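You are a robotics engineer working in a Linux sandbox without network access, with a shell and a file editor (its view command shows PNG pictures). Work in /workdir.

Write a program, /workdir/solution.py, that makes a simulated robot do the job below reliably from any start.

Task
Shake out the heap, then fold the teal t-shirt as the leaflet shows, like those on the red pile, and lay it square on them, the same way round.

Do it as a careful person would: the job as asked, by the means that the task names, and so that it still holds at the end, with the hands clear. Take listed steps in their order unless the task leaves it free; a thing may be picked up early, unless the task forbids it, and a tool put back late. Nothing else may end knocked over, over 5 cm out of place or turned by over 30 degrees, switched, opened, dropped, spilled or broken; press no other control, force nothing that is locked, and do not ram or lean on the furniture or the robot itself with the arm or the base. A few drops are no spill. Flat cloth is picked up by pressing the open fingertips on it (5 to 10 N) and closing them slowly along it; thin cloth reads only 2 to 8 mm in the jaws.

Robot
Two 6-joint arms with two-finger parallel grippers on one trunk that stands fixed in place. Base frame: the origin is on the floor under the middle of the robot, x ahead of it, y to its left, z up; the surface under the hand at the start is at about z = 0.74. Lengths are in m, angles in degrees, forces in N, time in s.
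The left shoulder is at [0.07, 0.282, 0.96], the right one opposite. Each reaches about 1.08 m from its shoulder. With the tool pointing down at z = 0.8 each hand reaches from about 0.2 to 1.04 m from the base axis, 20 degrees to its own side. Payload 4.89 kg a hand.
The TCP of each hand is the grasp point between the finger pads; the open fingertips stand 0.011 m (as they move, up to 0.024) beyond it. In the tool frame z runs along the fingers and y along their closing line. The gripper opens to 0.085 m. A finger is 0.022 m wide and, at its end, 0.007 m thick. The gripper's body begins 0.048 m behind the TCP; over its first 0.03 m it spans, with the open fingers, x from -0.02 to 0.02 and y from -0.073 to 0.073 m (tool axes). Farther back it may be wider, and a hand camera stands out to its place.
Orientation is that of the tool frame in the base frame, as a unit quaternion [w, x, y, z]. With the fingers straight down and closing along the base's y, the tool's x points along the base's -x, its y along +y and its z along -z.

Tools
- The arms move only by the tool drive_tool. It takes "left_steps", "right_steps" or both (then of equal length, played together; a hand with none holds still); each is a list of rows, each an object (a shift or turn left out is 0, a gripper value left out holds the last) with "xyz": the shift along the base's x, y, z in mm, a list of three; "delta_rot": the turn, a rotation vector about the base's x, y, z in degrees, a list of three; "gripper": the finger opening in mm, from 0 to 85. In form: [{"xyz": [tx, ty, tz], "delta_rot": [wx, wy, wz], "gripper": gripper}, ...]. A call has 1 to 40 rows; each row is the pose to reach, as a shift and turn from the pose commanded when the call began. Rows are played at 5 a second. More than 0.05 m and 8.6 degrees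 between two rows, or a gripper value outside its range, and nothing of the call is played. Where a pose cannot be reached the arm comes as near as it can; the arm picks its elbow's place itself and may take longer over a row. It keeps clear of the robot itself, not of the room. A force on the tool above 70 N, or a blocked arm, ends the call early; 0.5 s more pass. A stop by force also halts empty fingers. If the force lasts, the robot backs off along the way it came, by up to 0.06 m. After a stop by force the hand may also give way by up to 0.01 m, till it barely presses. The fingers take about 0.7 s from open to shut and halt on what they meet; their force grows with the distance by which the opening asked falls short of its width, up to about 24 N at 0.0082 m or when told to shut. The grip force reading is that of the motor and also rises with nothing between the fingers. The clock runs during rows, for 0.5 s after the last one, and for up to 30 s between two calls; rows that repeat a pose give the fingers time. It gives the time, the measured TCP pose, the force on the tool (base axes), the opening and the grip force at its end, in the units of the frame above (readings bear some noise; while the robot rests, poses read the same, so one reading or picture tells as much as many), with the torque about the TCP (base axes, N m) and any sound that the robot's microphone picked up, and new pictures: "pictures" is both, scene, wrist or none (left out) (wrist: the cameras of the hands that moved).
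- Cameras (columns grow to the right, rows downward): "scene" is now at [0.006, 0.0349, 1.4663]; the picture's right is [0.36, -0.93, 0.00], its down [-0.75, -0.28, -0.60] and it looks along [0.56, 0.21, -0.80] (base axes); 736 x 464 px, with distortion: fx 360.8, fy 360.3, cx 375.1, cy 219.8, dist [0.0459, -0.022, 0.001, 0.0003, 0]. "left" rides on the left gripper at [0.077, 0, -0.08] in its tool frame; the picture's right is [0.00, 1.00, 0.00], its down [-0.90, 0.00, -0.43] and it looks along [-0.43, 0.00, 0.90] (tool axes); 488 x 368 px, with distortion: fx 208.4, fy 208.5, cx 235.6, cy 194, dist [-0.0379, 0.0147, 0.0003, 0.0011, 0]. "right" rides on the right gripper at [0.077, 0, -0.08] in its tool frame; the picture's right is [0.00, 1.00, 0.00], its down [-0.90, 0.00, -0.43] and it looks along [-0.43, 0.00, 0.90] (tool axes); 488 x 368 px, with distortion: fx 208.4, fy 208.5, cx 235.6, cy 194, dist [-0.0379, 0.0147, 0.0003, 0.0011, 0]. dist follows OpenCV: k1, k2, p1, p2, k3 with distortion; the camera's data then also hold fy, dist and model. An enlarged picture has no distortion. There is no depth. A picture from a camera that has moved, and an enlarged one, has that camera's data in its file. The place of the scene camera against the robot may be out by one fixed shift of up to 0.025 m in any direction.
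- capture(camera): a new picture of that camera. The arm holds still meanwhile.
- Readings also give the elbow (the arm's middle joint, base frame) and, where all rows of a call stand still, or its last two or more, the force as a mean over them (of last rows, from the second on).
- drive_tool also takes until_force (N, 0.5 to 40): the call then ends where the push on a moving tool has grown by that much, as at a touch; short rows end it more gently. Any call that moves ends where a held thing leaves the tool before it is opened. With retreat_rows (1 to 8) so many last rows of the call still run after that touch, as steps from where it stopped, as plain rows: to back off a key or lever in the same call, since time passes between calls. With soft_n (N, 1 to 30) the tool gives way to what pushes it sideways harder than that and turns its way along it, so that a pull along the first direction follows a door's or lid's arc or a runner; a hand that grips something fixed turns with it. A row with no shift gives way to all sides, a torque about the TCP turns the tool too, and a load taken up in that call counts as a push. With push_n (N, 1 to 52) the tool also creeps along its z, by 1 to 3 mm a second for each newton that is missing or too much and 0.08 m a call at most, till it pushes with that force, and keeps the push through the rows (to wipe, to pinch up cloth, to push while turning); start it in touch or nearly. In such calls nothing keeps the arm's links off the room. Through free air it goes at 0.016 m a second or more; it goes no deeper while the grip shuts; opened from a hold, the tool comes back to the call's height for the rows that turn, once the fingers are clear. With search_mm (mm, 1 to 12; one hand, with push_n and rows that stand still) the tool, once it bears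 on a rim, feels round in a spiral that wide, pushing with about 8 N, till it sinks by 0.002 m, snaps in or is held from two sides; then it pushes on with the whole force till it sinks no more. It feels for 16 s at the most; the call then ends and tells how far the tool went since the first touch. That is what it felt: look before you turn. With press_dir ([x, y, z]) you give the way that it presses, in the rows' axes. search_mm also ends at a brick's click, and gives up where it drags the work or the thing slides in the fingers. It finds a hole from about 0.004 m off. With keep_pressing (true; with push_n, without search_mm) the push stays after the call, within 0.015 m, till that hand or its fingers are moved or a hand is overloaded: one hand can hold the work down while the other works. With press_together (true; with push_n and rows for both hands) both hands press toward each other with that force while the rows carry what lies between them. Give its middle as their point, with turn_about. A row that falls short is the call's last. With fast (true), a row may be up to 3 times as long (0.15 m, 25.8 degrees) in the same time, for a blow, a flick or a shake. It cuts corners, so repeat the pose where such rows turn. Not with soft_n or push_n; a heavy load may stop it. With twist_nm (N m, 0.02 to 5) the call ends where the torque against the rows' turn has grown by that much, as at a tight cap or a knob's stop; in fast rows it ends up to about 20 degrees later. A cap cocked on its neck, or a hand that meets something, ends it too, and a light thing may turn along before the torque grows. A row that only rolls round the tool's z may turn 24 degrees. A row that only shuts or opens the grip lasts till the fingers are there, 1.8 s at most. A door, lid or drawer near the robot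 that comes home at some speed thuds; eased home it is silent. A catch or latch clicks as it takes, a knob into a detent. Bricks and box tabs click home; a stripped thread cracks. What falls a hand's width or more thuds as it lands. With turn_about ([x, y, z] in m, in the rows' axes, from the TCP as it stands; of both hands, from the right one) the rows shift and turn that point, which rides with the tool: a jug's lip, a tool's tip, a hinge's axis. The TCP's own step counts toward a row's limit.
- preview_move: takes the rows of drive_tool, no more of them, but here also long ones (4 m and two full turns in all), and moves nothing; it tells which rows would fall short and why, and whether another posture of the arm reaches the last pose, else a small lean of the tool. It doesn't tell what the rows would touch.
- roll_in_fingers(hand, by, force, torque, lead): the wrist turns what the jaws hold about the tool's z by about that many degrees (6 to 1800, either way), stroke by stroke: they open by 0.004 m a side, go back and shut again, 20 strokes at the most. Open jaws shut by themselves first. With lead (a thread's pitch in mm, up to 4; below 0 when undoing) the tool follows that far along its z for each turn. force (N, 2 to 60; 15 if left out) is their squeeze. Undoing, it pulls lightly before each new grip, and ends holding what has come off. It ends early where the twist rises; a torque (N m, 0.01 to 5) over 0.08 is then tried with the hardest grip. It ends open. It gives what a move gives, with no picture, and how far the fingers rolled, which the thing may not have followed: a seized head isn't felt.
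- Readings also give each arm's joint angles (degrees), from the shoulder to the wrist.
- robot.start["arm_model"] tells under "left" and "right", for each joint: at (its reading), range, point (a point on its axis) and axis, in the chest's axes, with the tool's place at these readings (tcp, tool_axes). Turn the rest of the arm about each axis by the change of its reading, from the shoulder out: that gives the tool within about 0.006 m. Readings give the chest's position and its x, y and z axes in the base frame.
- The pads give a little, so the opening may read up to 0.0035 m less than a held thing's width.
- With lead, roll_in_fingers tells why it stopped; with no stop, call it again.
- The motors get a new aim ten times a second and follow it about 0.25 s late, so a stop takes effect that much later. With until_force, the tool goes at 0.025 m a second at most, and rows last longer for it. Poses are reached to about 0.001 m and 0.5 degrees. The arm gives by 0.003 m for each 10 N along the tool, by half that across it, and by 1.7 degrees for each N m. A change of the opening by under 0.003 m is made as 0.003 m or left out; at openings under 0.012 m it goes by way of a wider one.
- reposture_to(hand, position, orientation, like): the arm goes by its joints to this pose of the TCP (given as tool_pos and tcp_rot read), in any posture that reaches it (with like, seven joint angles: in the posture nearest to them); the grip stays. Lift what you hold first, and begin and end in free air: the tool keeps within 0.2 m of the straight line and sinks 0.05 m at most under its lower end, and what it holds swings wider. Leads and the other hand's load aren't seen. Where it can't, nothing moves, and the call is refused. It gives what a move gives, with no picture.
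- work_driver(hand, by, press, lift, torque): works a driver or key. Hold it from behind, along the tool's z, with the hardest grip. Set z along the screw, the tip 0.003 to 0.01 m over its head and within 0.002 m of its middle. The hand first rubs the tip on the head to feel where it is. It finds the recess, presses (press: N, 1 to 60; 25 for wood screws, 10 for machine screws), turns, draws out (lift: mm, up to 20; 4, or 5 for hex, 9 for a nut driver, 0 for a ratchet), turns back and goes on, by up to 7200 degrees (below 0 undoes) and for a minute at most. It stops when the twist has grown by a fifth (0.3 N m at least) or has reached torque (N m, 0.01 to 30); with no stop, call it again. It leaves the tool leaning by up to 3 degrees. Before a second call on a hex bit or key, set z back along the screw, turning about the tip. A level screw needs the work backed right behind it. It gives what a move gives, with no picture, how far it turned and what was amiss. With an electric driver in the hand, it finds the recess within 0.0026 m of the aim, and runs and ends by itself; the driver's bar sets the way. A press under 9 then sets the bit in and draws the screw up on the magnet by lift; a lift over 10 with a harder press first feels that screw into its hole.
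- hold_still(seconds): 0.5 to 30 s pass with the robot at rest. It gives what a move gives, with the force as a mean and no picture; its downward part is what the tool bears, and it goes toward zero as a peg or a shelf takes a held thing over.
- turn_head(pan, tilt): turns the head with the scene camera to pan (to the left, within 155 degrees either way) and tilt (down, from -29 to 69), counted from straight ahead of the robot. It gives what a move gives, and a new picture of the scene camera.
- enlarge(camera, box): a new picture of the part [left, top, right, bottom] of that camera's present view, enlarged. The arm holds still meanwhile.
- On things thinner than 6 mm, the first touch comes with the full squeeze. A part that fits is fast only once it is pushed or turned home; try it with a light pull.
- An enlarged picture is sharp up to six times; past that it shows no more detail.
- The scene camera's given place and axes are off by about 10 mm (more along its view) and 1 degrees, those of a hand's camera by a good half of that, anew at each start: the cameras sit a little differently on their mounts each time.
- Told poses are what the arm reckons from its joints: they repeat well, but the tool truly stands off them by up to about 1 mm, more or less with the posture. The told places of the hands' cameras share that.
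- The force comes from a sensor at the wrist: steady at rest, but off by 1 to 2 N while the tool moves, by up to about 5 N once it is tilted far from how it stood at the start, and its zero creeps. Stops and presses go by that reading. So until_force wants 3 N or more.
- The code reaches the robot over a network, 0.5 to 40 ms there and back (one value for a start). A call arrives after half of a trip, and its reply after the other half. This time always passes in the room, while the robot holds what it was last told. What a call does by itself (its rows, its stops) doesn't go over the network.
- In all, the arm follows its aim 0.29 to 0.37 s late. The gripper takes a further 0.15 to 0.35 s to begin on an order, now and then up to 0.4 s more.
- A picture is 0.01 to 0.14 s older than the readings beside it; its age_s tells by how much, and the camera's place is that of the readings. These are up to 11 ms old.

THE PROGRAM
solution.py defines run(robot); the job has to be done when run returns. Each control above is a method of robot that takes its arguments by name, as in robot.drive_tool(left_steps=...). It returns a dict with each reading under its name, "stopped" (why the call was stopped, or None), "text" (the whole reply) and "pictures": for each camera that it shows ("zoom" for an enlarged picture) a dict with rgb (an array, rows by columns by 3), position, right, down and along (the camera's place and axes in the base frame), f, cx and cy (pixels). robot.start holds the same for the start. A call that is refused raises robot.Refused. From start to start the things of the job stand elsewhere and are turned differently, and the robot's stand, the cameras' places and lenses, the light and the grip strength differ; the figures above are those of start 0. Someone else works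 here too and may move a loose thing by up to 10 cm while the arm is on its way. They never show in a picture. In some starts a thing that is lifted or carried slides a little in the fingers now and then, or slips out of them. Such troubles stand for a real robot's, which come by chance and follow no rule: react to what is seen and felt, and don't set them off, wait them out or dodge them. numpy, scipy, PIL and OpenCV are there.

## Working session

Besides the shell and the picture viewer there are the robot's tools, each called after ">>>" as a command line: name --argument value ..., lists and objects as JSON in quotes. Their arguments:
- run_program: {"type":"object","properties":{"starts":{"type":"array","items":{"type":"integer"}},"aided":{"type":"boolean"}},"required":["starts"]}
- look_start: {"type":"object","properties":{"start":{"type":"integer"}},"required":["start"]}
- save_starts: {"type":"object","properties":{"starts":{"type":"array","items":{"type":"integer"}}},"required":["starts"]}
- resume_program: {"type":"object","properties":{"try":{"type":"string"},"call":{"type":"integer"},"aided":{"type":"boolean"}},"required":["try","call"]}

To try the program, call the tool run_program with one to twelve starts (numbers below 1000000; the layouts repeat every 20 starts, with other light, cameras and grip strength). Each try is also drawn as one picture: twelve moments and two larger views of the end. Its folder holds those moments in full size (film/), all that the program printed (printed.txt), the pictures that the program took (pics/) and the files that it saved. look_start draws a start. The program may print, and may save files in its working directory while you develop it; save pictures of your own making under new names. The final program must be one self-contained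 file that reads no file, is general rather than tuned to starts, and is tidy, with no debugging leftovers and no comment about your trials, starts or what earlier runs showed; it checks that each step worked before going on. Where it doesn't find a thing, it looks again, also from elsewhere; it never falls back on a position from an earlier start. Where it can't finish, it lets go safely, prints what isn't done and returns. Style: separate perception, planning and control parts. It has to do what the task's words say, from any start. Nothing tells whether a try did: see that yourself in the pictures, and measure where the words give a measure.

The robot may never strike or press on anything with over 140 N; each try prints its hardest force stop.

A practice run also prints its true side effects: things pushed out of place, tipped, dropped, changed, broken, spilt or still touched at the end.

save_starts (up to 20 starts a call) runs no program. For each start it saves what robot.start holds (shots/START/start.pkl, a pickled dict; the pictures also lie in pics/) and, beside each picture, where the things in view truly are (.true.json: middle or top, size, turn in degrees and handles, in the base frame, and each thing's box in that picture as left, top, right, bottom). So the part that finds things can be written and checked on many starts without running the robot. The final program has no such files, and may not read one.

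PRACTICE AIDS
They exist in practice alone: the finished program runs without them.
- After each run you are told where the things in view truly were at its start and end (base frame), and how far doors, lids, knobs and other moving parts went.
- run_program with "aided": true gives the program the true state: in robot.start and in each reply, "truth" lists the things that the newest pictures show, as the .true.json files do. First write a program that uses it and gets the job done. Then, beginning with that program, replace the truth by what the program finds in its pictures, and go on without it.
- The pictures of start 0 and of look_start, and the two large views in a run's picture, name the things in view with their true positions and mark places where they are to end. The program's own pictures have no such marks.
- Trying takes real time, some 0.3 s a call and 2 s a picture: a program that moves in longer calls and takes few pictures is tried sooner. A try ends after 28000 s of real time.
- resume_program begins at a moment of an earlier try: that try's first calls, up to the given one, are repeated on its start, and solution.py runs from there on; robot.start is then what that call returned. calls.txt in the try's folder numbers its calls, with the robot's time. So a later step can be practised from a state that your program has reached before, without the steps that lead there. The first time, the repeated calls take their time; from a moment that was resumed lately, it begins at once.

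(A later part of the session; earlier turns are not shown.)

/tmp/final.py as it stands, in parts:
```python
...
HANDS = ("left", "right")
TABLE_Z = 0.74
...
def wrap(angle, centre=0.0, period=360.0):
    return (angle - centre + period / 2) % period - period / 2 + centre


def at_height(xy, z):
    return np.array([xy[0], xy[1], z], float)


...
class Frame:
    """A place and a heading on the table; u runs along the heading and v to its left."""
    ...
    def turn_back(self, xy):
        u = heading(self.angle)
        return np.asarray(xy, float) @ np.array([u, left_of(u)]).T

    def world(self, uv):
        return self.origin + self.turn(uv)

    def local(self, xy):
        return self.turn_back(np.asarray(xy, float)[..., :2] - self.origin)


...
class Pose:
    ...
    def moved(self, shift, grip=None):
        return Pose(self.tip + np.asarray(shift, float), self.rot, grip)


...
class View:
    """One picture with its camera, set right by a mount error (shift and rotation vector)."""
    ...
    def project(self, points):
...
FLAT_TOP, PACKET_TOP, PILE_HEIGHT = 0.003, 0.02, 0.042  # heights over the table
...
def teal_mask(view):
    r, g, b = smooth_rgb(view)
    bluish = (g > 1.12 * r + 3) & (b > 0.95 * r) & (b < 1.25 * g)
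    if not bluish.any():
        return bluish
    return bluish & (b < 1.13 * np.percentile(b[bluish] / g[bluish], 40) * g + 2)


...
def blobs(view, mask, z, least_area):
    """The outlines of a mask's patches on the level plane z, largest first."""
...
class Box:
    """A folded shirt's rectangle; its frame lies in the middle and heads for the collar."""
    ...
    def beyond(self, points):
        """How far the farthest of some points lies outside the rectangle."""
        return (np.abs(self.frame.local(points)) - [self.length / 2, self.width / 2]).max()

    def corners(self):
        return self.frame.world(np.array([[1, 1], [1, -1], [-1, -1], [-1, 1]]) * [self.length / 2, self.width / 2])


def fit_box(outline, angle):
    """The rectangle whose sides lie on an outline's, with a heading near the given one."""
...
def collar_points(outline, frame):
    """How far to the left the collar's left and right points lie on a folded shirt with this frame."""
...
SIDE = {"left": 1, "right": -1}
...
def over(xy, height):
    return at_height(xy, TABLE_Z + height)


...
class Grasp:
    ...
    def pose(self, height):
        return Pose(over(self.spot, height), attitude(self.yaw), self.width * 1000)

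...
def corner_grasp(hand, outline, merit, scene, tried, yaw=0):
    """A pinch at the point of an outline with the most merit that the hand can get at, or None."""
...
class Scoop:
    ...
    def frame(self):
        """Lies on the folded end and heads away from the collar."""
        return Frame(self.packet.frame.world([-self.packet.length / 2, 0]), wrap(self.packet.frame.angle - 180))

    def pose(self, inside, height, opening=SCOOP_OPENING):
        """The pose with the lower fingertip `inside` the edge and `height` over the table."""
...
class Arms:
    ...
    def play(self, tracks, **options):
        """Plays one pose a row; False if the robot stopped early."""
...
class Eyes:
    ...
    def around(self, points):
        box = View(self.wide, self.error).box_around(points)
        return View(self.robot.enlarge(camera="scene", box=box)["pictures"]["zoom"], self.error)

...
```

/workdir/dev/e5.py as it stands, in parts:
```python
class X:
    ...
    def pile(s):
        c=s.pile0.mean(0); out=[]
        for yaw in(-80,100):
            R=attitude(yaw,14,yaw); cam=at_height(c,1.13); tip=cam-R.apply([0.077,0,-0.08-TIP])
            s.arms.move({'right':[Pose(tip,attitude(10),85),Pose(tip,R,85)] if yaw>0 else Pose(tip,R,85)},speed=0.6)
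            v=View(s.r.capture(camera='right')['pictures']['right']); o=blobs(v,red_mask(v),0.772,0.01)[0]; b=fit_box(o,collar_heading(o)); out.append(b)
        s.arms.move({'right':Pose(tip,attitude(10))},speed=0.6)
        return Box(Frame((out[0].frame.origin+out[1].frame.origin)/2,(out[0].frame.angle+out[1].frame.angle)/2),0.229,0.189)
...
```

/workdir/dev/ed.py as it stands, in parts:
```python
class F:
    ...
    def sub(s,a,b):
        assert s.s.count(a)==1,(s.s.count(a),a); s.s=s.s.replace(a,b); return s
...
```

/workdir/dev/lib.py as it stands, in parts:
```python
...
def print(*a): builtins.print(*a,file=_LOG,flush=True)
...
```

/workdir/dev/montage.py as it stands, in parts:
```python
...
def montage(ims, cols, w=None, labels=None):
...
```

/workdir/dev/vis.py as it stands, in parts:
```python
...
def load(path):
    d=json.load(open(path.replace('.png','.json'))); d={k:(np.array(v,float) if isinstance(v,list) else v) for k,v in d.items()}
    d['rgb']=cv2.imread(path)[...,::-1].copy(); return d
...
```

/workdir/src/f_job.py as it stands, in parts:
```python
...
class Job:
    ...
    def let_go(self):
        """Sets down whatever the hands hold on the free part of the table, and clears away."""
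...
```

```bash
cd /workdir && PYTHONPATH=dev python - <<'E'
from ed import F
with F('c') as f:
    f.sub('''    checks = {
''','''    off = np.abs(pile.frame.turn_back(corners - pile.corners())).max()
    checks = {
''')
    f.sub('''np.abs(pile.frame.turn_back(corners - pile.corners())).max() > 0.022 or bare''','''off > 0.022 or bare''')
with F('d') as f:
    f.sub('''    grasps = {hand: corner_grasp(hand, outline, side * outline[:, 1] - below, scene, tried) for hand, side in SIDE.items()}
''','''    grasps = {hand: corner_grasp(hand, outline, side * outline[:, 1] - below, scene, tried)
              for hand, side in SIDE.items()}
''')
    f.sub('''FOLD_ARC = [(0.15, 0.30, 0.0), (0.35, 0.62, 0.2), (0.5, 0.75, 0.45), (0.7, 0.60, 0.7), (0.88, 0.30, 0.9), (1.0, 0.0, 1.0)]
''','''# The way of a fold as shares of its travel, of the flap's width (for the height) and of the wrist's lean.
FOLD_ARC = [(0.15, 0.3, 0.0), (0.35, 0.62, 0.2), (0.5, 0.75, 0.45), (0.7, 0.6, 0.7), (0.88, 0.3, 0.9), (1.0, 0.0, 1.0)]
''')
    f.sub('''    return [pose.moved(at_height(reach * onward, rise)) for reach, rise in ((0.02, 0.006), (0.045, 0.016), (0.045, 0.06))]
''','''    return [pose.moved(at_height(reach * onward, rise))
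            for reach, rise in ((0.02, 0.006), (0.045, 0.016), (0.045, 0.06))]
''')
    f.sub('''    steps = [(share, share * (turn + beyond)) for share in shares] + [(1, turn + beyond - k * back) for k in (0, 0.5, 1, 1)]
''','''    steps = [(share, share * (turn + beyond)) for share in shares]
    steps += [(1, turn + beyond - share * back) for share in (0, 0.5, 1, 1)]
''')
    f.sub('''"""Fingertips on the shoulders, then on the chest, draw the front so that the collar's points come to their places."""''','''"""Fingertips on the shoulders, then on the chest, draw the collar's points to their places."""''')
    f.sub('''        start, travel = np.clip(SIDE[hand] * point + 0.015, 0.04, 0.07), np.clip(SIDE[hand] * (goal - point), -0.025, 0.025)
''','''        start = np.clip(SIDE[hand] * point + 0.015, 0.04, 0.07)
        travel = np.clip(SIDE[hand] * (goal - point), -0.025, 0.025)
''')
with F('f') as f:
    f.sub('''        self.view = self.eyes.around([over((x, y + aside), height) for aside in (-0.27, 0.27) for height in (0.04, 0.52)])
''','''        self.view = self.eyes.around([over((x, y + aside), height)
                                      for aside in (-0.27, 0.27) for height in (0.04, 0.52)])
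''')
    f.sub('''        self.arms.play({hand: [self.arms.pose(hand).moved(at_height(share * shift, 0)) for share in np.linspace(0, 1, 10)]
                        for hand in HANDS}, push_n=4)
''','''        steps = np.linspace(np.zeros(3), at_height(shift, 0), 10)
        self.arms.play({hand: [self.arms.pose(hand).moved(step) for step in steps] for hand in HANDS}, push_n=4)
''')
    f.sub('''        view = self.eyes.around([tip + [0, aside, rise] for tip in tips for aside in (-0.1, 0.1) for rise in (0.1, -0.3)])
''','''        view = self.eyes.around([tip + [0, aside, rise]
                                 for tip in tips for aside in (-0.1, 0.1) for rise in (0.1, -0.3)])
''')
    f.sub('''        job.let_go()
        print(f"Not done: the shirt does not lie neatly folded on the pile, since {trouble}.")''','''        with contextlib.suppress(Trouble):
            job.let_go()
        print(f"Not done: the shirt does not lie neatly folded on the pile, since {trouble}.")''')
with F('a') as f:
    f.sub('import itertools\n','import contextlib\nimport itertools\n')
E
awk 'length>120 {print FILENAME": "FNR": "length": "$0}' src/*.py; python dev/dry.py 2>&1 | grep -v leant | cut -c1-150; sed -n 1,110p src/f_job.py
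```

```text
case 0.204 0.17263925265707358 Frame(origin=array([0.3277371 , 0.17263925]), angle=0) gap 0.052
done 190.29999999999993 0
case 0.204 0.17263925265707358 Frame(origin=array([0.697     , 0.17263925]), angle=180) gap 0.052
done 186.6999999999999 0
case 0.28 0.19408940065762942 Frame(origin=array([0.773    , 0.1940894]), angle=180) gap 0.163
done 185.69999999999993 0
case 0.2 0.05 Frame(origin=array([0.285, 0.05 ]), angle=0) gap 0.122
done 182.79999999999993 0
case 0.3 0.11399557862888396 Frame(origin=array([0.793     , 0.11399558]), angle=180) gap 0.176
done 186.29999999999995 0
case 0.2 0.1290013255751819 Frame(origin=array([0.30382895, 0.12900133]), angle=0) gap 0.119
done 190.09999999999994 0
case 0.2 0.05 Frame(origin=array([0.285, 0.05 ]), angle=0) gap 0.138
done 182.59999999999994 0
case 0.2 0.19123987510580143 Frame(origin=array([0.74021053, 0.19123988]), angle=180) gap 0.087
done 186.89999999999992 0


# ---------------------------------------------------------------- control: the job

MOST_STEPS = 70
MOST_LAYS = 6  # in a row, before the shirt is shaken out from the beginning
MOST_TURNS = 4  # times that it is laid on the pile
MOST_SMOOTHINGS = 4
HEAD_PANS = (3, 28, -22)
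FLAT_MISFIT = 0.018
PACKET_LEAST, PACKET_MOST = (0.21, 0.168), (0.262, 0.203)  # its length and width before it is turned over
ROLLED_SHARE, CREASED_SHARE = 0.017, 0.03  # creases that call for another stroke, and for folding anew
RELEASE_OPENING = 22


class Job:
    """Looks at the shirt before each step, and does what its shape then calls for."""

    def __init__(self, robot):
        self.arms, self.eyes = Arms(robot), Eyes(robot)
        self.scene = None
        self.view = None
        self.pile = None      # the pile's rectangle as the hand camera measured it
        self.folds = 0        # folds begun since the shirt lay flat
        self.heading = 0.0    # where its collar points
        self.slack = 0.0      # how loosely it lay before the first fold
        self.lays = []        # by which holds it was laid since it was last a heap or folded
        self.stroked = []     # the sides whose sleeve was stroked since it was last laid
        self.strokes = []     # strokes over the folded-up hem that are still allowed
        self.turns = 0        # times that it was laid on the pile
        self.failures = 0     # spoiled steps in a row
        self.tried = []       # spots that were pinched since the shirt was last lifted
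        self.done = False

    def do(self):
        self.survey()
        for _ in range(MOST_STEPS):
            try:
                self.step()
                self.failures, self.tried = 0, []
            except Spoiled:
                self.failures += 1
                self.let_go()
            if self.done:
                return
        raise Trouble("too many steps went wrong")

    def step(self):
        outline = self.look(PACKET_TOP if self.folds == 3 else FLAT_TOP)
        shape = self.recognise(outline)
        if shape is None or self.failures >= 3:
            self.shake_out(outline)
        elif self.folds < 2:
            self.fold_side(shape)
        elif self.folds == 2:
            self.fold_hem(shape)
        elif self.strokes and crease_share(self.view, shape) > ROLLED_SHARE:
            self.stroke_hem(Frame(shape.frame.world([-shape.length / 2, 0]), shape.frame.angle))
        elif not is_placed(shape, self.scene):
            self.swing_round(shape)
        elif not self.pile:
            self.measure_pile()
        else:
            self.turn_onto_pile(shape)

    def recognise(self, outline):
        """The shirt's neat shape after the last fold or, if that did not come off, before it; else None."""
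        for self.folds in sorted({self.folds, max(self.folds - 1, 0), 0}, reverse=True):
            shape = self.as_packet(outline) if self.folds == 3 else self.as_flat(outline)
            if shape:
                self.heading = shape.frame.angle
                return shape
        return None

    def as_flat(self, outline):
        right = right_side(self.heading)
        shirt = fit_pattern(outline, [right, -right][:self.folds], [self.heading] if self.folds else (0, 180))
        if self.folds:
            return shirt if shirt.misfit < FLAT_MISFIT + 0.004 else None
        right = right_side(shirt.frame.angle)
        flat = shirt.misfit < FLAT_MISFIT and not (right in shirt.tucked and right in self.stroked)
        return shirt if flat and abs(wrap(shirt.frame.angle, 0, 180)) < 20 and print_share(self.view) < 0.005 else None

    def as_packet(self, outline):
        packet = fit_box(outline, self.heading)
        size = np.array([packet.length, packet.width])
        square = (size > PACKET_LEAST).all() and (size < PACKET_MOST).all() and packet.beyond(outline) < 0.015
        return packet if square and (self.strokes or crease_share(self.view, packet) < CREASED_SHARE) else None

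    # ---- looking

    def survey(self):
        """Finds the table, the leaflet, the pile and the shirt, from other head poses if need be."""
        for pan in HEAD_PANS:
            self.eyes.aim(pan)
            self.eyes.calibrate(self.arms)
            for poses in (REST, ASIDE):
                self.arms.rest(poses=poses)
                view = self.eyes.whole()
                table = find_table(view)
                scene = Scene(table, find_leaflet(view, table), find_pile(view, table))
                if scene.pile is not None and find_shirt(view, scene, TABLE_Z) is not None:
                    self.scene, self.pile = scene, None
                    return
        raise Trouble("the teal shirt or the red pile is nowhere in sight")

    def look(self, height=FLAT_TOP, hands=HANDS):
        """The shirt's outline as it lies now, seen with the given hands out of the way."""
        self.arms.rest(hands)
        view = self.eyes.whole()
```

```bash
cd /workdir && sed -i 's/PACKET_LEAST, PACKET_MOST = (0.21, 0.168)/PACKET_LEAST, PACKET_MOST = (0.21, 0.165)/' src/f_job.py && cat src/[a-z]_*.py > solution.py && python -m py_compile solution.py && rm -rf src_023 && cp -r src src_023 && md5sum solution.py
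```

```text
f380cd4163cd2f6f5356e5179a7aded5  solution.py
```

>>> run_program --starts '[1000,1001,1002,1003,1004,1005,1006,1007,1008,1009,1010,1011]'

```text
start 1000: the program ran to its end; ended at 277 s after 161 calls; force stops 0; side effects: none; picture: runs/023_start1000/film.png
truly, at the start (base frame, m): teal t-shirt middle [0.455, 0.301, 0.772], its own corners (two of the hem, then the upper outer ends) [[0.534, 0.305, 0.741], [0.462, 0.296, 0.741], [0.406, 0.399, 0.741], [0.51, 0.224, 0.741]], the middle of its top edge [0.371, 0.323, 0.745], 20% lying open; folded red t-shirt middle [0.479, -0.232, 0.771], turned -60.0 degrees; folded red t-shirt middle [0.485, -0.228, 0.75], turned -63.0 degrees; t-shirt leaflet middle [0.818, -0.356, 0.873], turned -94.0 degrees
truly, at the end (base frame, m): teal t-shirt middle [0.473, -0.236, 0.795], its own corners (two of the hem, then the upper outer ends) [[0.529, -0.184, 0.79], [0.583, -0.233, 0.787], [0.449, -0.175, 0.797], [0.537, -0.29, 0.791]], the middle of its top edge [0.564, -0.173, 0.783], 27% lying open

start 1001: the program ran to its end; ended at 204 s after 108 calls; force stops 0; side effects: none; picture: runs/023_start1001/film.png
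truly, at the start (base frame, m): teal t-shirt middle [0.553, -0.088, 0.742], its own corners (two of the hem, then the upper outer ends) [[0.322, -0.255, 0.742], [0.321, 0.078, 0.742], [0.667, 0.165, 0.743], [0.669, -0.34, 0.743]], the middle of its top edge [0.756, -0.087, 0.742], 100% lying open; folded red t-shirt middle [0.461, -0.497, 0.771], turned -103.0 degrees; folded red t-shirt middle [0.471, -0.498, 0.75], turned -106.0 degrees; t-shirt leaflet middle [0.868, -0.47, 0.873], turned -83.0 degrees
truly, at the end (base frame, m): teal t-shirt middle [0.447, -0.494, 0.793], its own corners (two of the hem, then the upper outer ends) [[0.537, -0.496, 0.791], [0.537, -0.549, 0.791], [0.479, -0.441, 0.791], [0.456, -0.546, 0.797]], the middle of its top edge [0.548, -0.528, 0.794], 27% lying open

start 1002: the program ran to its end; ended at 246 s after 155 calls; force stops 0; side effects: none; picture: runs/023_start1002/film.png
truly, at the start (base frame, m): teal t-shirt middle [0.411, 0.269, 0.772], its own corners (two of the hem, then the upper outer ends) [[0.332, 0.265, 0.741], [0.404, 0.274, 0.741], [0.46, 0.171, 0.741], [0.356, 0.346, 0.741]], the middle of its top edge [0.495, 0.247, 0.745], 20% lying open; t-shirt leaflet middle [0.726, -0.397, 0.873], turned -93.0 degrees; folded red t-shirt middle [0.378, -0.339, 0.771], turned -79.0 degrees; folded red t-shirt middle [0.388, -0.327, 0.75], turned -82.0 degrees
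truly, at the end (base frame, m): teal t-shirt middle [0.363, -0.34, 0.795], its own corners (two of the hem, then the upper outer ends) [[0.434, -0.277, 0.798], [0.471, -0.385, 0.797], [0.37, -0.289, 0.8], [0.392, -0.395, 0.794]], the middle of its top edge [0.466, -0.319, 0.784], 26% lying open; t-shirt leaflet middle [0.726, -0.397, 0.873], turned -93.0 degrees

start 1003: the program ran to its end; ended at 158 s after 93 calls; force stops 0; side effects: none; picture: runs/023_start1003/film.png
truly, at the start (base frame, m): teal t-shirt middle [0.46, 0.047, 0.742], its own corners (two of the hem, then the upper outer ends) [[0.23, -0.121, 0.742], [0.227, 0.212, 0.742], [0.573, 0.3, 0.743], [0.577, -0.205, 0.743]], the middle of its top edge [0.663, 0.048, 0.742], 100% lying open; folded red t-shirt middle [0.354, -0.37, 0.771], turned -94.0 degrees; folded red t-shirt middle [0.364, -0.371, 0.75], turned -96.0 degrees; t-shirt leaflet middle [0.771, -0.389, 0.873], turned -95.0 degrees
truly, at the end (base frame, m): teal t-shirt middle [0.338, -0.366, 0.795], its own corners (two of the hem, then the upper outer ends) [[0.432, -0.333, 0.791], [0.431, -0.412, 0.787], [0.364, -0.317, 0.792], [0.357, -0.419, 0.8]], the middle of its top edge [0.447, -0.381, 0.789], 27% lying open

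start 1004: the program ran to its end; ended at 273 s after 161 calls; force stops 0; side effects: none; picture: runs/023_start1004/film.png
truly, at the start (base frame, m): teal t-shirt middle [0.461, 0.319, 0.772], its own corners (two of the hem, then the upper outer ends) [[0.382, 0.315, 0.741], [0.454, 0.324, 0.741], [0.51, 0.221, 0.741], [0.406, 0.396, 0.741]], the middle of its top edge [0.545, 0.297, 0.745], 20% lying open; t-shirt leaflet middle [0.812, -0.312, 0.873], turned -87.0 degrees; folded red t-shirt middle [0.452, -0.239, 0.771], turned -59.0 degrees; folded red t-shirt middle [0.457, -0.234, 0.75], turned -62.0 degrees
truly, at the end (base frame, m): teal t-shirt middle [0.442, -0.242, 0.795], its own corners (two of the hem, then the upper outer ends) [[0.5, -0.171, 0.789], [0.543, -0.234, 0.79], [0.433, -0.188, 0.8], [0.498, -0.282, 0.792]], the middle of its top edge [0.537, -0.184, 0.783], 27% lying open

start 1005: the program ran to its end; ended at 164 s after 96 calls; force stops 0; side effects: none; picture: runs/023_start1005/film.png
truly, at the start (base frame, m): teal t-shirt middle [0.455, 0.058, 0.742], its own corners (two of the hem, then the upper outer ends) [[0.22, -0.104, 0.742], [0.227, 0.229, 0.742], [0.575, 0.308, 0.743], [0.565, -0.197, 0.743]], the middle of its top edge [0.658, 0.054, 0.742], 100% lying open; folded red t-shirt middle [0.46, -0.363, 0.771], turned -87.0 degrees; folded red t-shirt middle [0.471, -0.357, 0.75], turned -90.0 degrees; t-shirt leaflet middle [0.766, -0.338, 0.873], turned -95.0 degrees
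truly, at the end (base frame, m): teal t-shirt middle [0.445, -0.361, 0.794], its own corners (two of the hem, then the upper outer ends) [[0.539, -0.324, 0.791], [0.56, -0.393, 0.787], [0.45, -0.279, 0.795], [0.459, -0.402, 0.796]], the middle of its top edge [0.556, -0.366, 0.785], 27% lying open

start 1006: the program ran to its end; ended at 133 s after 87 calls; force stops 0; side effects: none; picture: runs/023_start1006/film.png
truly, at the start (base frame, m): teal t-shirt middle [0.458, -0.068, 0.742], its own corners (two of the hem, then the upper outer ends) [[0.225, -0.232, 0.742], [0.229, 0.101, 0.742], [0.576, 0.183, 0.743], [0.57, -0.322, 0.743]], the middle of its top edge [0.661, -0.07, 0.742], 100% lying open; t-shirt leaflet middle [0.783, -0.426, 0.873], turned -85.0 degrees; folded red t-shirt middle [0.396, -0.538, 0.771], turned -84.0 degrees; folded red t-shirt middle [0.408, -0.529, 0.75], turned -87.0 degrees
truly, at the end (base frame, m): teal t-shirt middle [0.383, -0.534, 0.794], its own corners (two of the hem, then the upper outer ends) [[0.466, -0.504, 0.791], [0.461, -0.593, 0.79], [0.399, -0.474, 0.791], [0.405, -0.585, 0.8]], the middle of its top edge [0.497, -0.529, 0.784], 28% lying open
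truly, parts that move: door lever turns from 0 (shut) to 40 (open) degrees: -0 at the start, -0 to -0 on the way, -0 at the end

start 1007: the program ran to its end; ended at 293 s after 173 calls; force stops 0; side effects: none; picture: runs/023_start1007/film.png
truly, at the start (base frame, m): teal t-shirt middle [0.505, 0.151, 0.772], its own corners (two of the hem, then the upper outer ends) [[0.584, 0.155, 0.741], [0.512, 0.146, 0.741], [0.456, 0.249, 0.741], [0.56, 0.074, 0.741]], the middle of its top edge [0.421, 0.173, 0.745], 20% lying open; t-shirt leaflet middle [0.761, -0.515, 0.873], turned -93.0 degrees; folded red t-shirt middle [0.479, -0.402, 0.771], turned -113.0 degrees; folded red t-shirt middle [0.488, -0.397, 0.75], turned -116.0 degrees
truly, at the end (base frame, m): teal t-shirt middle [0.465, -0.397, 0.795], its own corners (two of the hem, then the upper outer ends) [[0.562, -0.4, 0.794], [0.529, -0.474, 0.791], [0.499, -0.357, 0.8], [0.474, -0.46, 0.794]], the middle of its top edge [0.566, -0.439, 0.785], 27% lying open

start 1008: the program ran to its end; ended at 150 s after 92 calls; force stops 0; side effects: none; picture: runs/023_start1008/film.png
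truly, at the start (base frame, m): teal t-shirt middle [0.434, 0.023, 0.742], its own corners (two of the hem, then the upper outer ends) [[0.204, -0.145, 0.742], [0.201, 0.188, 0.742], [0.547, 0.276, 0.743], [0.551, -0.228, 0.743]], the middle of its top edge [0.637, 0.025, 0.742], 100% lying open; t-shirt leaflet middle [0.781, -0.375, 0.873], turned -87.0 degrees; folded red t-shirt middle [0.363, -0.369, 0.771], turned -91.0 degrees; folded red t-shirt middle [0.373, -0.367, 0.75], turned -94.0 degrees
truly, at the end (base frame, m): teal t-shirt middle [0.347, -0.367, 0.793], its own corners (two of the hem, then the upper outer ends) [[0.447, -0.331, 0.789], [0.442, -0.403, 0.789], [0.366, -0.317, 0.791], [0.366, -0.42, 0.798]], the middle of its top edge [0.458, -0.374, 0.795], 28% lying open

start 1009: the program ran to its end; ended at 493 s after 274 calls; force stops 0; side effects: none; picture: runs/023_start1009/film.png
truly, at the start (base frame, m): teal t-shirt middle [0.455, 0.201, 0.772], its own corners (two of the hem, then the upper outer ends) [[0.534, 0.205, 0.741], [0.462, 0.196, 0.741], [0.406, 0.299, 0.741], [0.51, 0.124, 0.741]], the middle of its top edge [0.371, 0.223, 0.745], 20% lying open; t-shirt leaflet middle [0.756, -0.419, 0.873], turned -74.0 degrees; folded red t-shirt middle [0.43, -0.471, 0.771], turned -117.0 degrees; folded red t-shirt middle [0.439, -0.467, 0.75], turned -120.0 degrees
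truly, at the end (base frame, m): teal t-shirt middle [0.417, -0.46, 0.795], its own corners (two of the hem, then the upper outer ends) [[0.521, -0.467, 0.791], [0.486, -0.556, 0.793], [0.451, -0.423, 0.8], [0.406, -0.516, 0.799]], the middle of its top edge [0.507, -0.511, 0.783], 27% lying open

start 1010: the program ran to its end; ended at 136 s after 86 calls; force stops 0; side effects: none; picture: runs/023_start1010/film.png
truly, at the start (base frame, m): teal t-shirt middle [0.459, 0.037, 0.742], its own corners (two of the hem, then the upper outer ends) [[0.228, -0.13, 0.742], [0.227, 0.203, 0.742], [0.573, 0.29, 0.743], [0.575, -0.215, 0.743]], the middle of its top edge [0.662, 0.038, 0.742], 100% lying open; folded red t-shirt middle [0.364, -0.341, 0.771], turned -95.0 degrees; folded red t-shirt middle [0.374, -0.343, 0.75], turned -98.0 degrees; t-shirt leaflet middle [0.768, -0.398, 0.873], turned -89.0 degrees
truly, at the end (base frame, m): teal t-shirt middle [0.348, -0.337, 0.794], its own corners (two of the hem, then the upper outer ends) [[0.436, -0.328, 0.792], [0.437, -0.379, 0.788], [0.366, -0.291, 0.794], [0.357, -0.392, 0.801]], the middle of its top edge [0.46, -0.351, 0.793], 27% lying open

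start 1011: the program ran to its end; ended at 290 s after 171 calls; force stops 0; side effects: none; picture: runs/023_start1011/film.png
truly, at the start (base frame, m): teal t-shirt middle [0.411, 0.319, 0.772], its own corners (two of the hem, then the upper outer ends) [[0.332, 0.315, 0.741], [0.404, 0.324, 0.741], [0.46, 0.221, 0.741], [0.356, 0.396, 0.741]], the middle of its top edge [0.495, 0.297, 0.745], 20% lying open; folded red t-shirt middle [0.409, -0.237, 0.771], turned -108.0 degrees; t-shirt leaflet middle [0.731, -0.302, 0.873], turned -81.0 degrees; folded red t-shirt middle [0.419, -0.235, 0.75], turned -110.0 degrees
truly, at the end (base frame, m): teal t-shirt middle [0.396, -0.236, 0.794], its own corners (two of the hem, then the upper outer ends) [[0.475, -0.227, 0.792], [0.478, -0.291, 0.792], [0.438, -0.195, 0.799], [0.403, -0.293, 0.791]], the middle of its top edge [0.511, -0.266, 0.793], 27% lying open; t-shirt leaflet middle [0.731, -0.302, 0.873], turned -81.0 degrees
```

```bash
cd /workdir; for d in runs/023_*; do echo "$d: $(cat $d/printed.txt | head -3 | cut -c1-200)"; done; cat > dev/t15.py <<'E'
# end state of unlogged tries: the last two hand-camera pictures against the true pile
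import sys,glob,json,cv2,numpy as np
sys.path.insert(0,'dev'); from montage import montage; from vis import load
exec(''.join(open(f).read() for f in sorted(glob.glob('src/[a-d]_*.py'))))
np.set_printoptions(precision=0,suppress=True,linewidth=200)
ims=[];lab=[]
for run in sys.argv[1].split(','):
  for d in sorted(glob.glob(f'runs/{run}_*')):
    s=int(d.split('start')[1]); T=json.load(open(sorted(glob.glob(f'shots/{s%20}/pics/*scene*.true.json'))[0]))['things']
    red=max((t for t in T if 'red' in t['name']),key=lambda t:t['centre'][2]); pile=Box(Frame(np.array(red['centre'][:2]),red['yaw']+90),.229,.189)
    fs=sorted(glob.glob(d+'/pics/*_right.png')); views=[View(load(f)) for f in fs[-2:]]
    os_=[[o for o in blobs(v,teal_mask(v),TABLE_Z+PILE_HEIGHT+.016,.015) if np.linalg.norm(o.mean(0)-pile.frame.origin)<.16][0] for v in views]
    bs=[fit_box(o,pile.frame.angle) for o in os_]
    c=pile.frame.local(np.mean([b.corners() for b in bs],0))-pile.frame.local(pile.corners())
    ext=np.mean([[pile.frame.local(o).min(0),pile.frame.local(o).max(0)] for o in os_],0).T.ravel()*1000
    pts=np.mean([collar_points(o,pile.frame) for o in os_],0)*1000
    print(s,'pics',len(fs)-1,'corner off %2.0f'%(np.abs(c).max()*1000),'edges off',ext-[-114.5,114.5,-94.5,94.5],'size %.0fx%.0f'%(np.mean([b.length for b in bs])*1000,np.mean([b.width for b in bs])*1000),'ang %5.1f'%np.mean([wrap(b.frame.angle-pile.frame.angle) for b in bs]),'out %.0f'%np.mean([b.beyond(o)*1000 for o,b in zip(os_,bs)]),'collar mid %.0f span %.0f'%(pts.mean(),pts[0]-pts[1]))
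    uv=np.stack(np.meshgrid(np.linspace(.15,-.15,400),np.linspace(.15,-.15,400),indexing='ij'),-1); px=views[1].project(np.dstack([pile.frame.world(uv),np.full((400,400),.798)])).astype(np.float32)
    im=cv2.remap(views[1].rgb,px[...,0],px[...,1],cv2.INTER_CUBIC)[...,::-1].copy(); cv2.rectangle(im,(200-126,200-153),(200+126,200+153),(0,255,255),1); ims.append(im); lab.append(str(s))
cv2.imwrite('v/a.png',montage(ims,4,400,lab))
E
python dev/t15.py 023
```

```text
runs/023_start1000: 
runs/023_start1001: 
runs/023_start1002: 
runs/023_start1003: 
runs/023_start1004: 
runs/023_start1005: 
runs/023_start1006: 
runs/023_start1007: 
runs/023_start1008: 
runs/023_start1009: 
runs/023_start1010: 
runs/023_start1011: 
1000 pics 6 corner off 11 edges off [ 9.  0. -2. -3.] size 217x179 ang   0.5 out 5 collar mid 6 span 89
1001 pics 10 corner off 20 edges off [  6. -15.  -2.  -1.] size 204x179 ang  -1.8 out 4 collar mid -4 span 82
1002 pics 4 corner off 17 edges off [  6. -14.   2.   2.] size 205x185 ang   0.2 out 3 collar mid 4 span 97
1003 pics 6 corner off 17 edges off [  2. -13.   6.   7.] size 210x182 ang  -1.0 out 5 collar mid -2 span 92
1004 pics 4 corner off 13 edges off [ 6. -6.  8.  4.] size 213x178 ang   1.2 out 4 collar mid 5 span 96
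1005 pics 6 corner off 11 edges off [ 7. -6.  4. -5.] size 212x174 ang  -1.2 out 5 collar mid -3 span 92
1006 pics 4 corner off 15 edges off [ 0. -0. -8. 17.] size 221x195 ang  -5.0 out 4 collar mid -4 span 107
1007 pics 4 corner off 14 edges off [ 1. -8. -4. -2.] size 216x183 ang  -2.0 out 5 collar mid 4 span 107
1008 pics 6 corner off 14 edges off [-4. -7. -1.  7.] size 221x187 ang   1.5 out 6 collar mid -2 span 87
1009 pics 6 corner off 23 edges off [  5. -17.   5.   3.] size 202x181 ang   1.2 out 3 collar mid 6 span 85
1010 pics 4 corner off 16 edges off [ 1. -9.  5.  8.] size 214x183 ang  -1.8 out 5 collar mid -2 span 88
1011 pics 6 corner off 11 edges off [ 2. -2.  1. -9.] size 222x172 ang   0.0 out 6 collar mid 0 span 90
```

View /workdir/v/a.png

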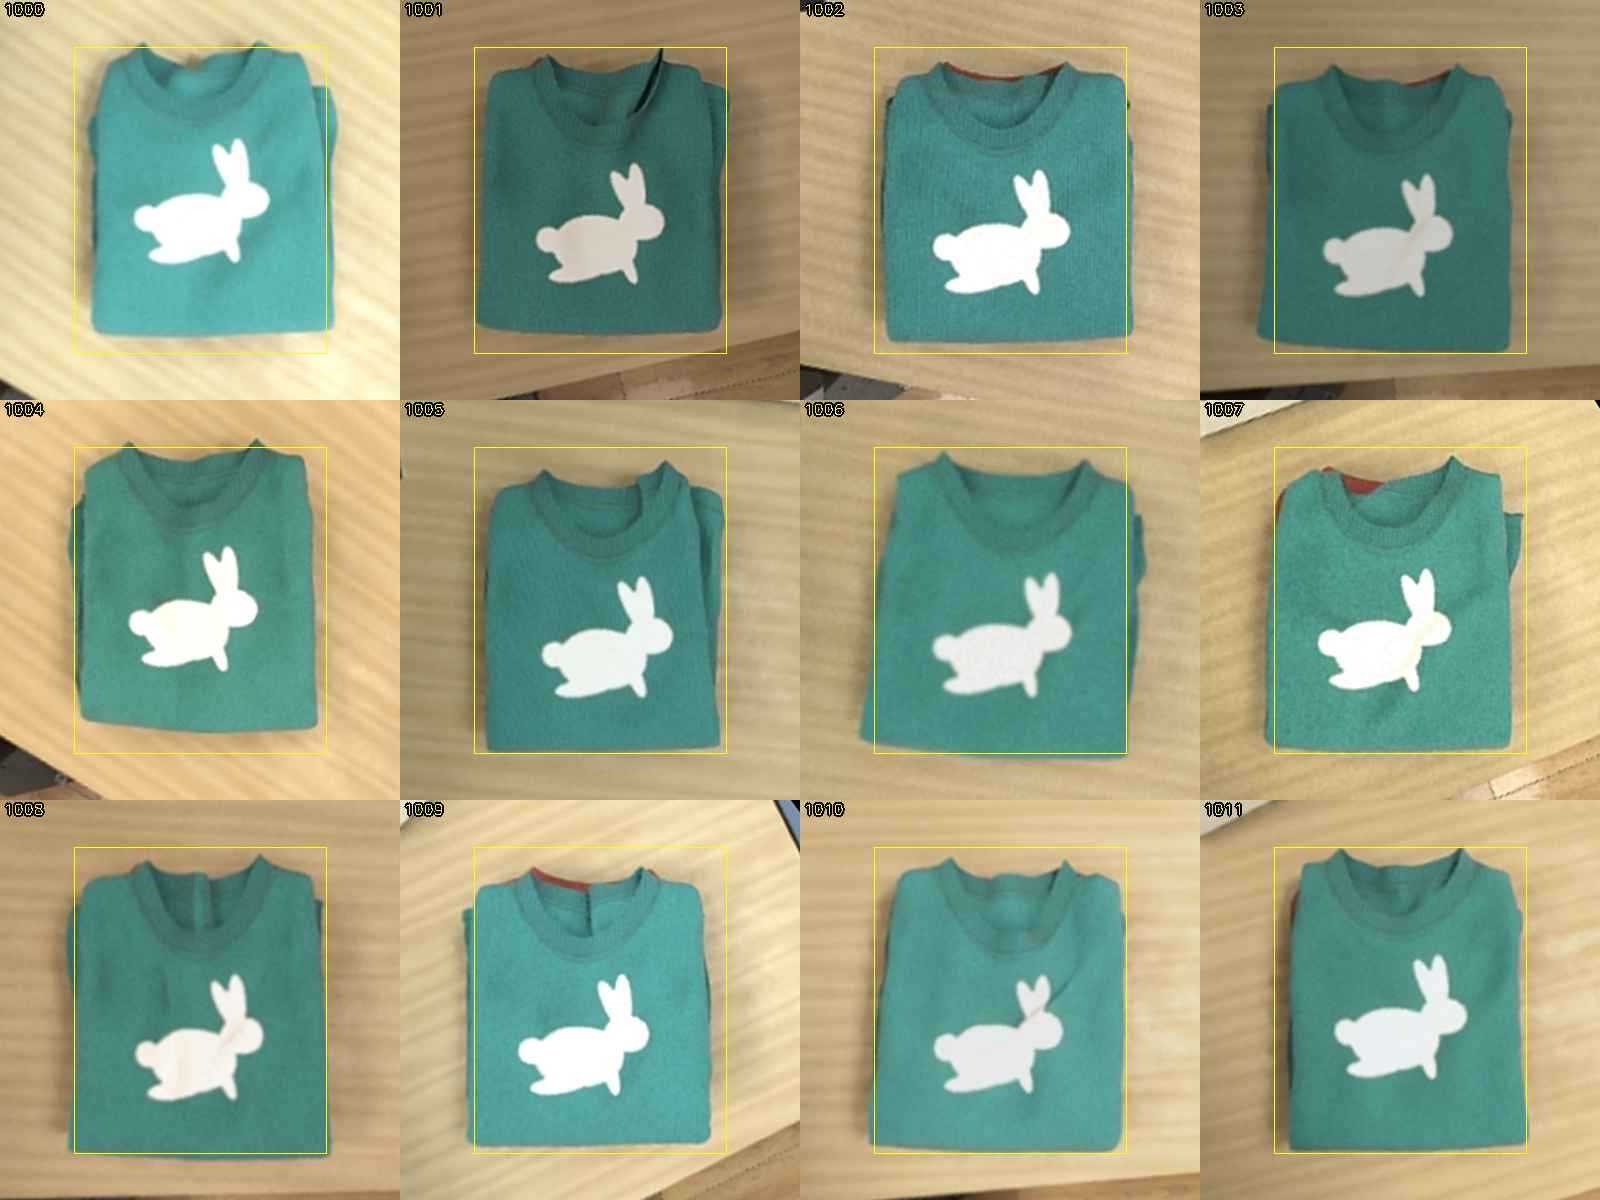

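```bash
cd /workdir && md5sum solution.py && cat src/[a-z]_*.py | md5sum && wc -l solution.py && ls runs | tail -15 && cat runs/023_start1009/calls.txt | cut -c1-150 | head -300
```

```text
f380cd4163cd2f6f5356e5179a7aded5  solution.py
f380cd4163cd2f6f5356e5179a7aded5  -
1705 solution.py
021_start164
021_start171
022_start162
023_start1000
023_start1001
023_start1002
023_start1003
023_start1004
023_start1005
023_start1006
023_start1007
023_start1008
023_start1009
023_start1010
023_start1011
1 1.1 s turn_head
2 3.2 s drive_tool
3 4.0 s drive_tool
4 4.0 s enlarge
5 4.2 s enlarge
6 6.1 s drive_tool
7 7.8 s drive_tool
8 7.8 s enlarge
9 8.0 s enlarge
10 10.1 s drive_tool
11 11.8 s drive_tool
12 11.8 s enlarge
13 11.9 s enlarge
14 14.7 s drive_tool
15 14.7 s capture
16 14.9 s capture
17 15.0 s enlarge
18 17.4 s drive_tool
19 18.6 s drive_tool
20 21.9 s drive_tool
21 23.9 s drive_tool
22 26.6 s drive_tool
23 28.4 s drive_tool
24 32.2 s drive_tool
25 33.6 s drive_tool
26 34.6 s drive_tool
27 36.0 s drive_tool
28 36.1 s capture
29 36.2 s enlarge
30 37.6 s drive_tool
31 38.9 s drive_tool
32 41.7 s drive_tool
33 44.3 s drive_tool
34 46.2 s drive_tool
35 50.0 s drive_tool
36 50.0 s capture
37 50.1 s enlarge
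38 52.6 s drive_tool
39 53.8 s drive_tool
40 56.6 s drive_tool
41 57.6 s drive_tool
42 60.5 s drive_tool
43 62.4 s drive_tool
44 64.0 s drive_tool
45 65.8 s drive_tool
46 69.6 s drive_tool
47 71.0 s drive_tool
48 72.0 s drive_tool
49 74.3 s drive_tool
50 74.3 s capture
51 74.4 s enlarge
52 77.8 s drive_tool
53 79.0 s drive_tool
54 82.0 s drive_tool
55 83.0 s drive_tool
56 85.2 s drive_tool
57 86.7 s drive_tool
58 87.5 s drive_tool
59 89.5 s drive_tool
60 89.5 s enlarge
61 92.8 s drive_tool
62 96.4 s drive_tool
63 97.7 s drive_tool
64 99.1 s drive_tool
65 100.2 s drive_tool
66 102.9 s drive_tool
67 105.5 s drive_tool
68 105.6 s capture
69 105.7 s enlarge
70 108.2 s drive_tool
71 109.4 s drive_tool
72 115.5 s drive_tool
73 116.5 s drive_tool
74 118.5 s drive_tool
75 119.9 s drive_tool
76 120.7 s drive_tool
77 122.5 s drive_tool
78 126.1 s drive_tool
79 127.7 s drive_tool
80 128.8 s drive_tool
81 131.2 s drive_tool
82 131.2 s capture
83 131.4 s enlarge
84 134.2 s drive_tool
85 135.5 s drive_tool
86 138.5 s drive_tool
87 139.6 s drive_tool
88 141.7 s drive_tool
89 143.2 s drive_tool
90 144.0 s drive_tool
91 145.8 s drive_tool
92 149.4 s drive_tool
93 151.1 s drive_tool
94 152.9 s drive_tool
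95 154.6 s drive_tool
96 154.6 s capture
97 154.7 s enlarge
98 157.2 s drive_tool
99 159.3 s drive_tool
100 165.3 s drive_tool
101 166.3 s drive_tool
102 169.2 s drive_tool
103 171.0 s drive_tool
104 171.8 s drive_tool
105 173.7 s drive_tool
106 177.3 s drive_tool
107 178.7 s drive_tool
108 180.6 s drive_tool
109 182.8 s drive_tool
110 182.8 s capture
111 182.9 s enlarge
112 185.6 s drive_tool
113 187.7 s drive_tool
114 193.7 s drive_tool
115 196.2 s drive_tool
116 198.4 s drive_tool
117 199.8 s drive_tool
118 200.6 s drive_tool
119 202.5 s drive_tool
120 202.5 s enlarge
121 205.8 s drive_tool
122 209.4 s drive_tool
123 210.7 s drive_tool
124 212.1 s drive_tool
125 213.7 s drive_tool
126 216.3 s drive_tool
127 218.3 s drive_tool
128 218.3 s capture
129 218.4 s enlarge
130 219.9 s drive_tool
131 221.2 s drive_tool
132 224.6 s drive_tool
133 230.2 s drive_tool
134 232.7 s drive_tool
135 234.8 s drive_tool
136 238.5 s drive_tool
137 239.9 s drive_tool
138 240.9 s drive_tool
139 242.4 s drive_tool
140 242.4 s capture
141 242.5 s enlarge
142 244.1 s drive_tool
143 245.3 s drive_tool
144 248.0 s drive_tool
145 250.7 s drive_tool
146 252.6 s drive_tool
147 256.4 s drive_tool
148 256.4 s capture
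149 256.4 s enlarge
150 258.4 s drive_tool
151 259.7 s drive_tool
152 262.7 s drive_tool
153 263.7 s drive_tool
154 265.7 s drive_tool
155 268.3 s drive_tool
156 269.1 s drive_tool
157 271.1 s drive_tool
158 274.7 s drive_tool
159 276.1 s drive_tool
160 277.2 s drive_tool
161 278.6 s drive_tool
162 278.6 s capture
163 278.7 s enlarge
164 281.3 s drive_tool
165 283.4 s drive_tool
166 289.4 s drive_tool
167 290.4 s drive_tool
168 292.4 s drive_tool
169 294.3 s drive_tool
170 295.1 s drive_tool
171 297.1 s drive_tool
172 300.7 s drive_tool
173 302.7 s drive_tool
174 303.8 s drive_tool
175 305.3 s drive_tool
176 305.3 s capture
177 305.5 s enlarge
178 307.4 s drive_tool
179 308.6 s drive_tool
180 311.9 s drive_tool
181 313.0 s drive_tool
182 315.4 s drive_tool
183 316.8 s drive_tool
184 317.6 s drive_tool
185 319.5 s drive_tool
186 319.5 s enlarge
187 323.7 s drive_tool
188 327.3 s drive_tool
189 328.7 s drive_tool
190 331.0 s drive_tool
191 332.8 s drive_tool
192 336.3 s drive_tool
193 339.0 s drive_tool
194 339.0 s capture
195 339.1 s enlarge
196 342.1 s drive_tool
197 344.2 s drive_tool
198 350.2 s drive_tool
199 353.3 s drive_tool
200 354.5 s drive_tool
201 356.1 s drive_tool
202 359.3 s drive_tool
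203 360.9 s drive_tool
204 361.0 s capture
205 361.1 s enlarge
206 364.0 s drive_tool
207 366.1 s drive_tool
208 372.1 s drive_tool
209 375.1 s drive_tool
210 376.5 s drive_tool
211 378.1 s drive_tool
212 381.4 s drive_tool
213 383.0 s drive_tool
214 383.0 s capture
215 383.1 s enlarge
216 385.8 s drive_tool
217 387.1 s drive_tool
218 389.9 s drive_tool
219 392.2 s drive_tool
220 393.1 s drive_tool
221 394.3 s drive_tool
222 396.9 s drive_tool
223 401.6 s drive_tool
224 402.8 s drive_tool
225 404.5 s drive_tool
226 405.9 s drive_tool
227 408.3 s drive_tool
228 411.0 s drive_tool
229 411.0 s capture
230 411.1 s enlarge
231 413.8 s drive_tool
232 415.9 s drive_tool
233 418.7 s drive_tool
234 419.7 s drive_tool
235 421.4 s drive_tool
236 421.4 s capture
237 421.5 s enlarge
238 424.0 s drive_tool
239 424.0 s capture
240 427.5 s drive_tool
241 427.5 s capture
242 429.4 s drive_tool
243 429.4 s capture
244 429.5 s enlarge
245 432.1 s drive_tool
246 433.1 s drive_tool
247 434.3 s drive_tool
248 435.7 s drive_tool
249 441.3 s drive_tool
250 443.8 s drive_tool
251 444.6 s drive_tool
252 448.3 s drive_tool
253 448.3 s enlarge
254 448.3 s preview_move
255 453.0 s drive_tool
256 455.6 s drive_tool
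257 457.0 s drive_tool
258 459.6 s drive_tool
259 461.0 s drive_tool
260 466.0 s drive_tool
261 468.4 s drive_tool
262 470.2 s drive_tool
263 470.2 s capture
264 472.8 s drive_tool
265 472.8 s capture
266 474.7 s drive_tool
267 477.5 s drive_tool
268 482.5 s drive_tool
269 485.6 s drive_tool
270 487.4 s drive_tool
271 487.4 s capture
272 490.9 s drive_tool
273 490.9 s capture
274 492.7 s drive_tool
```

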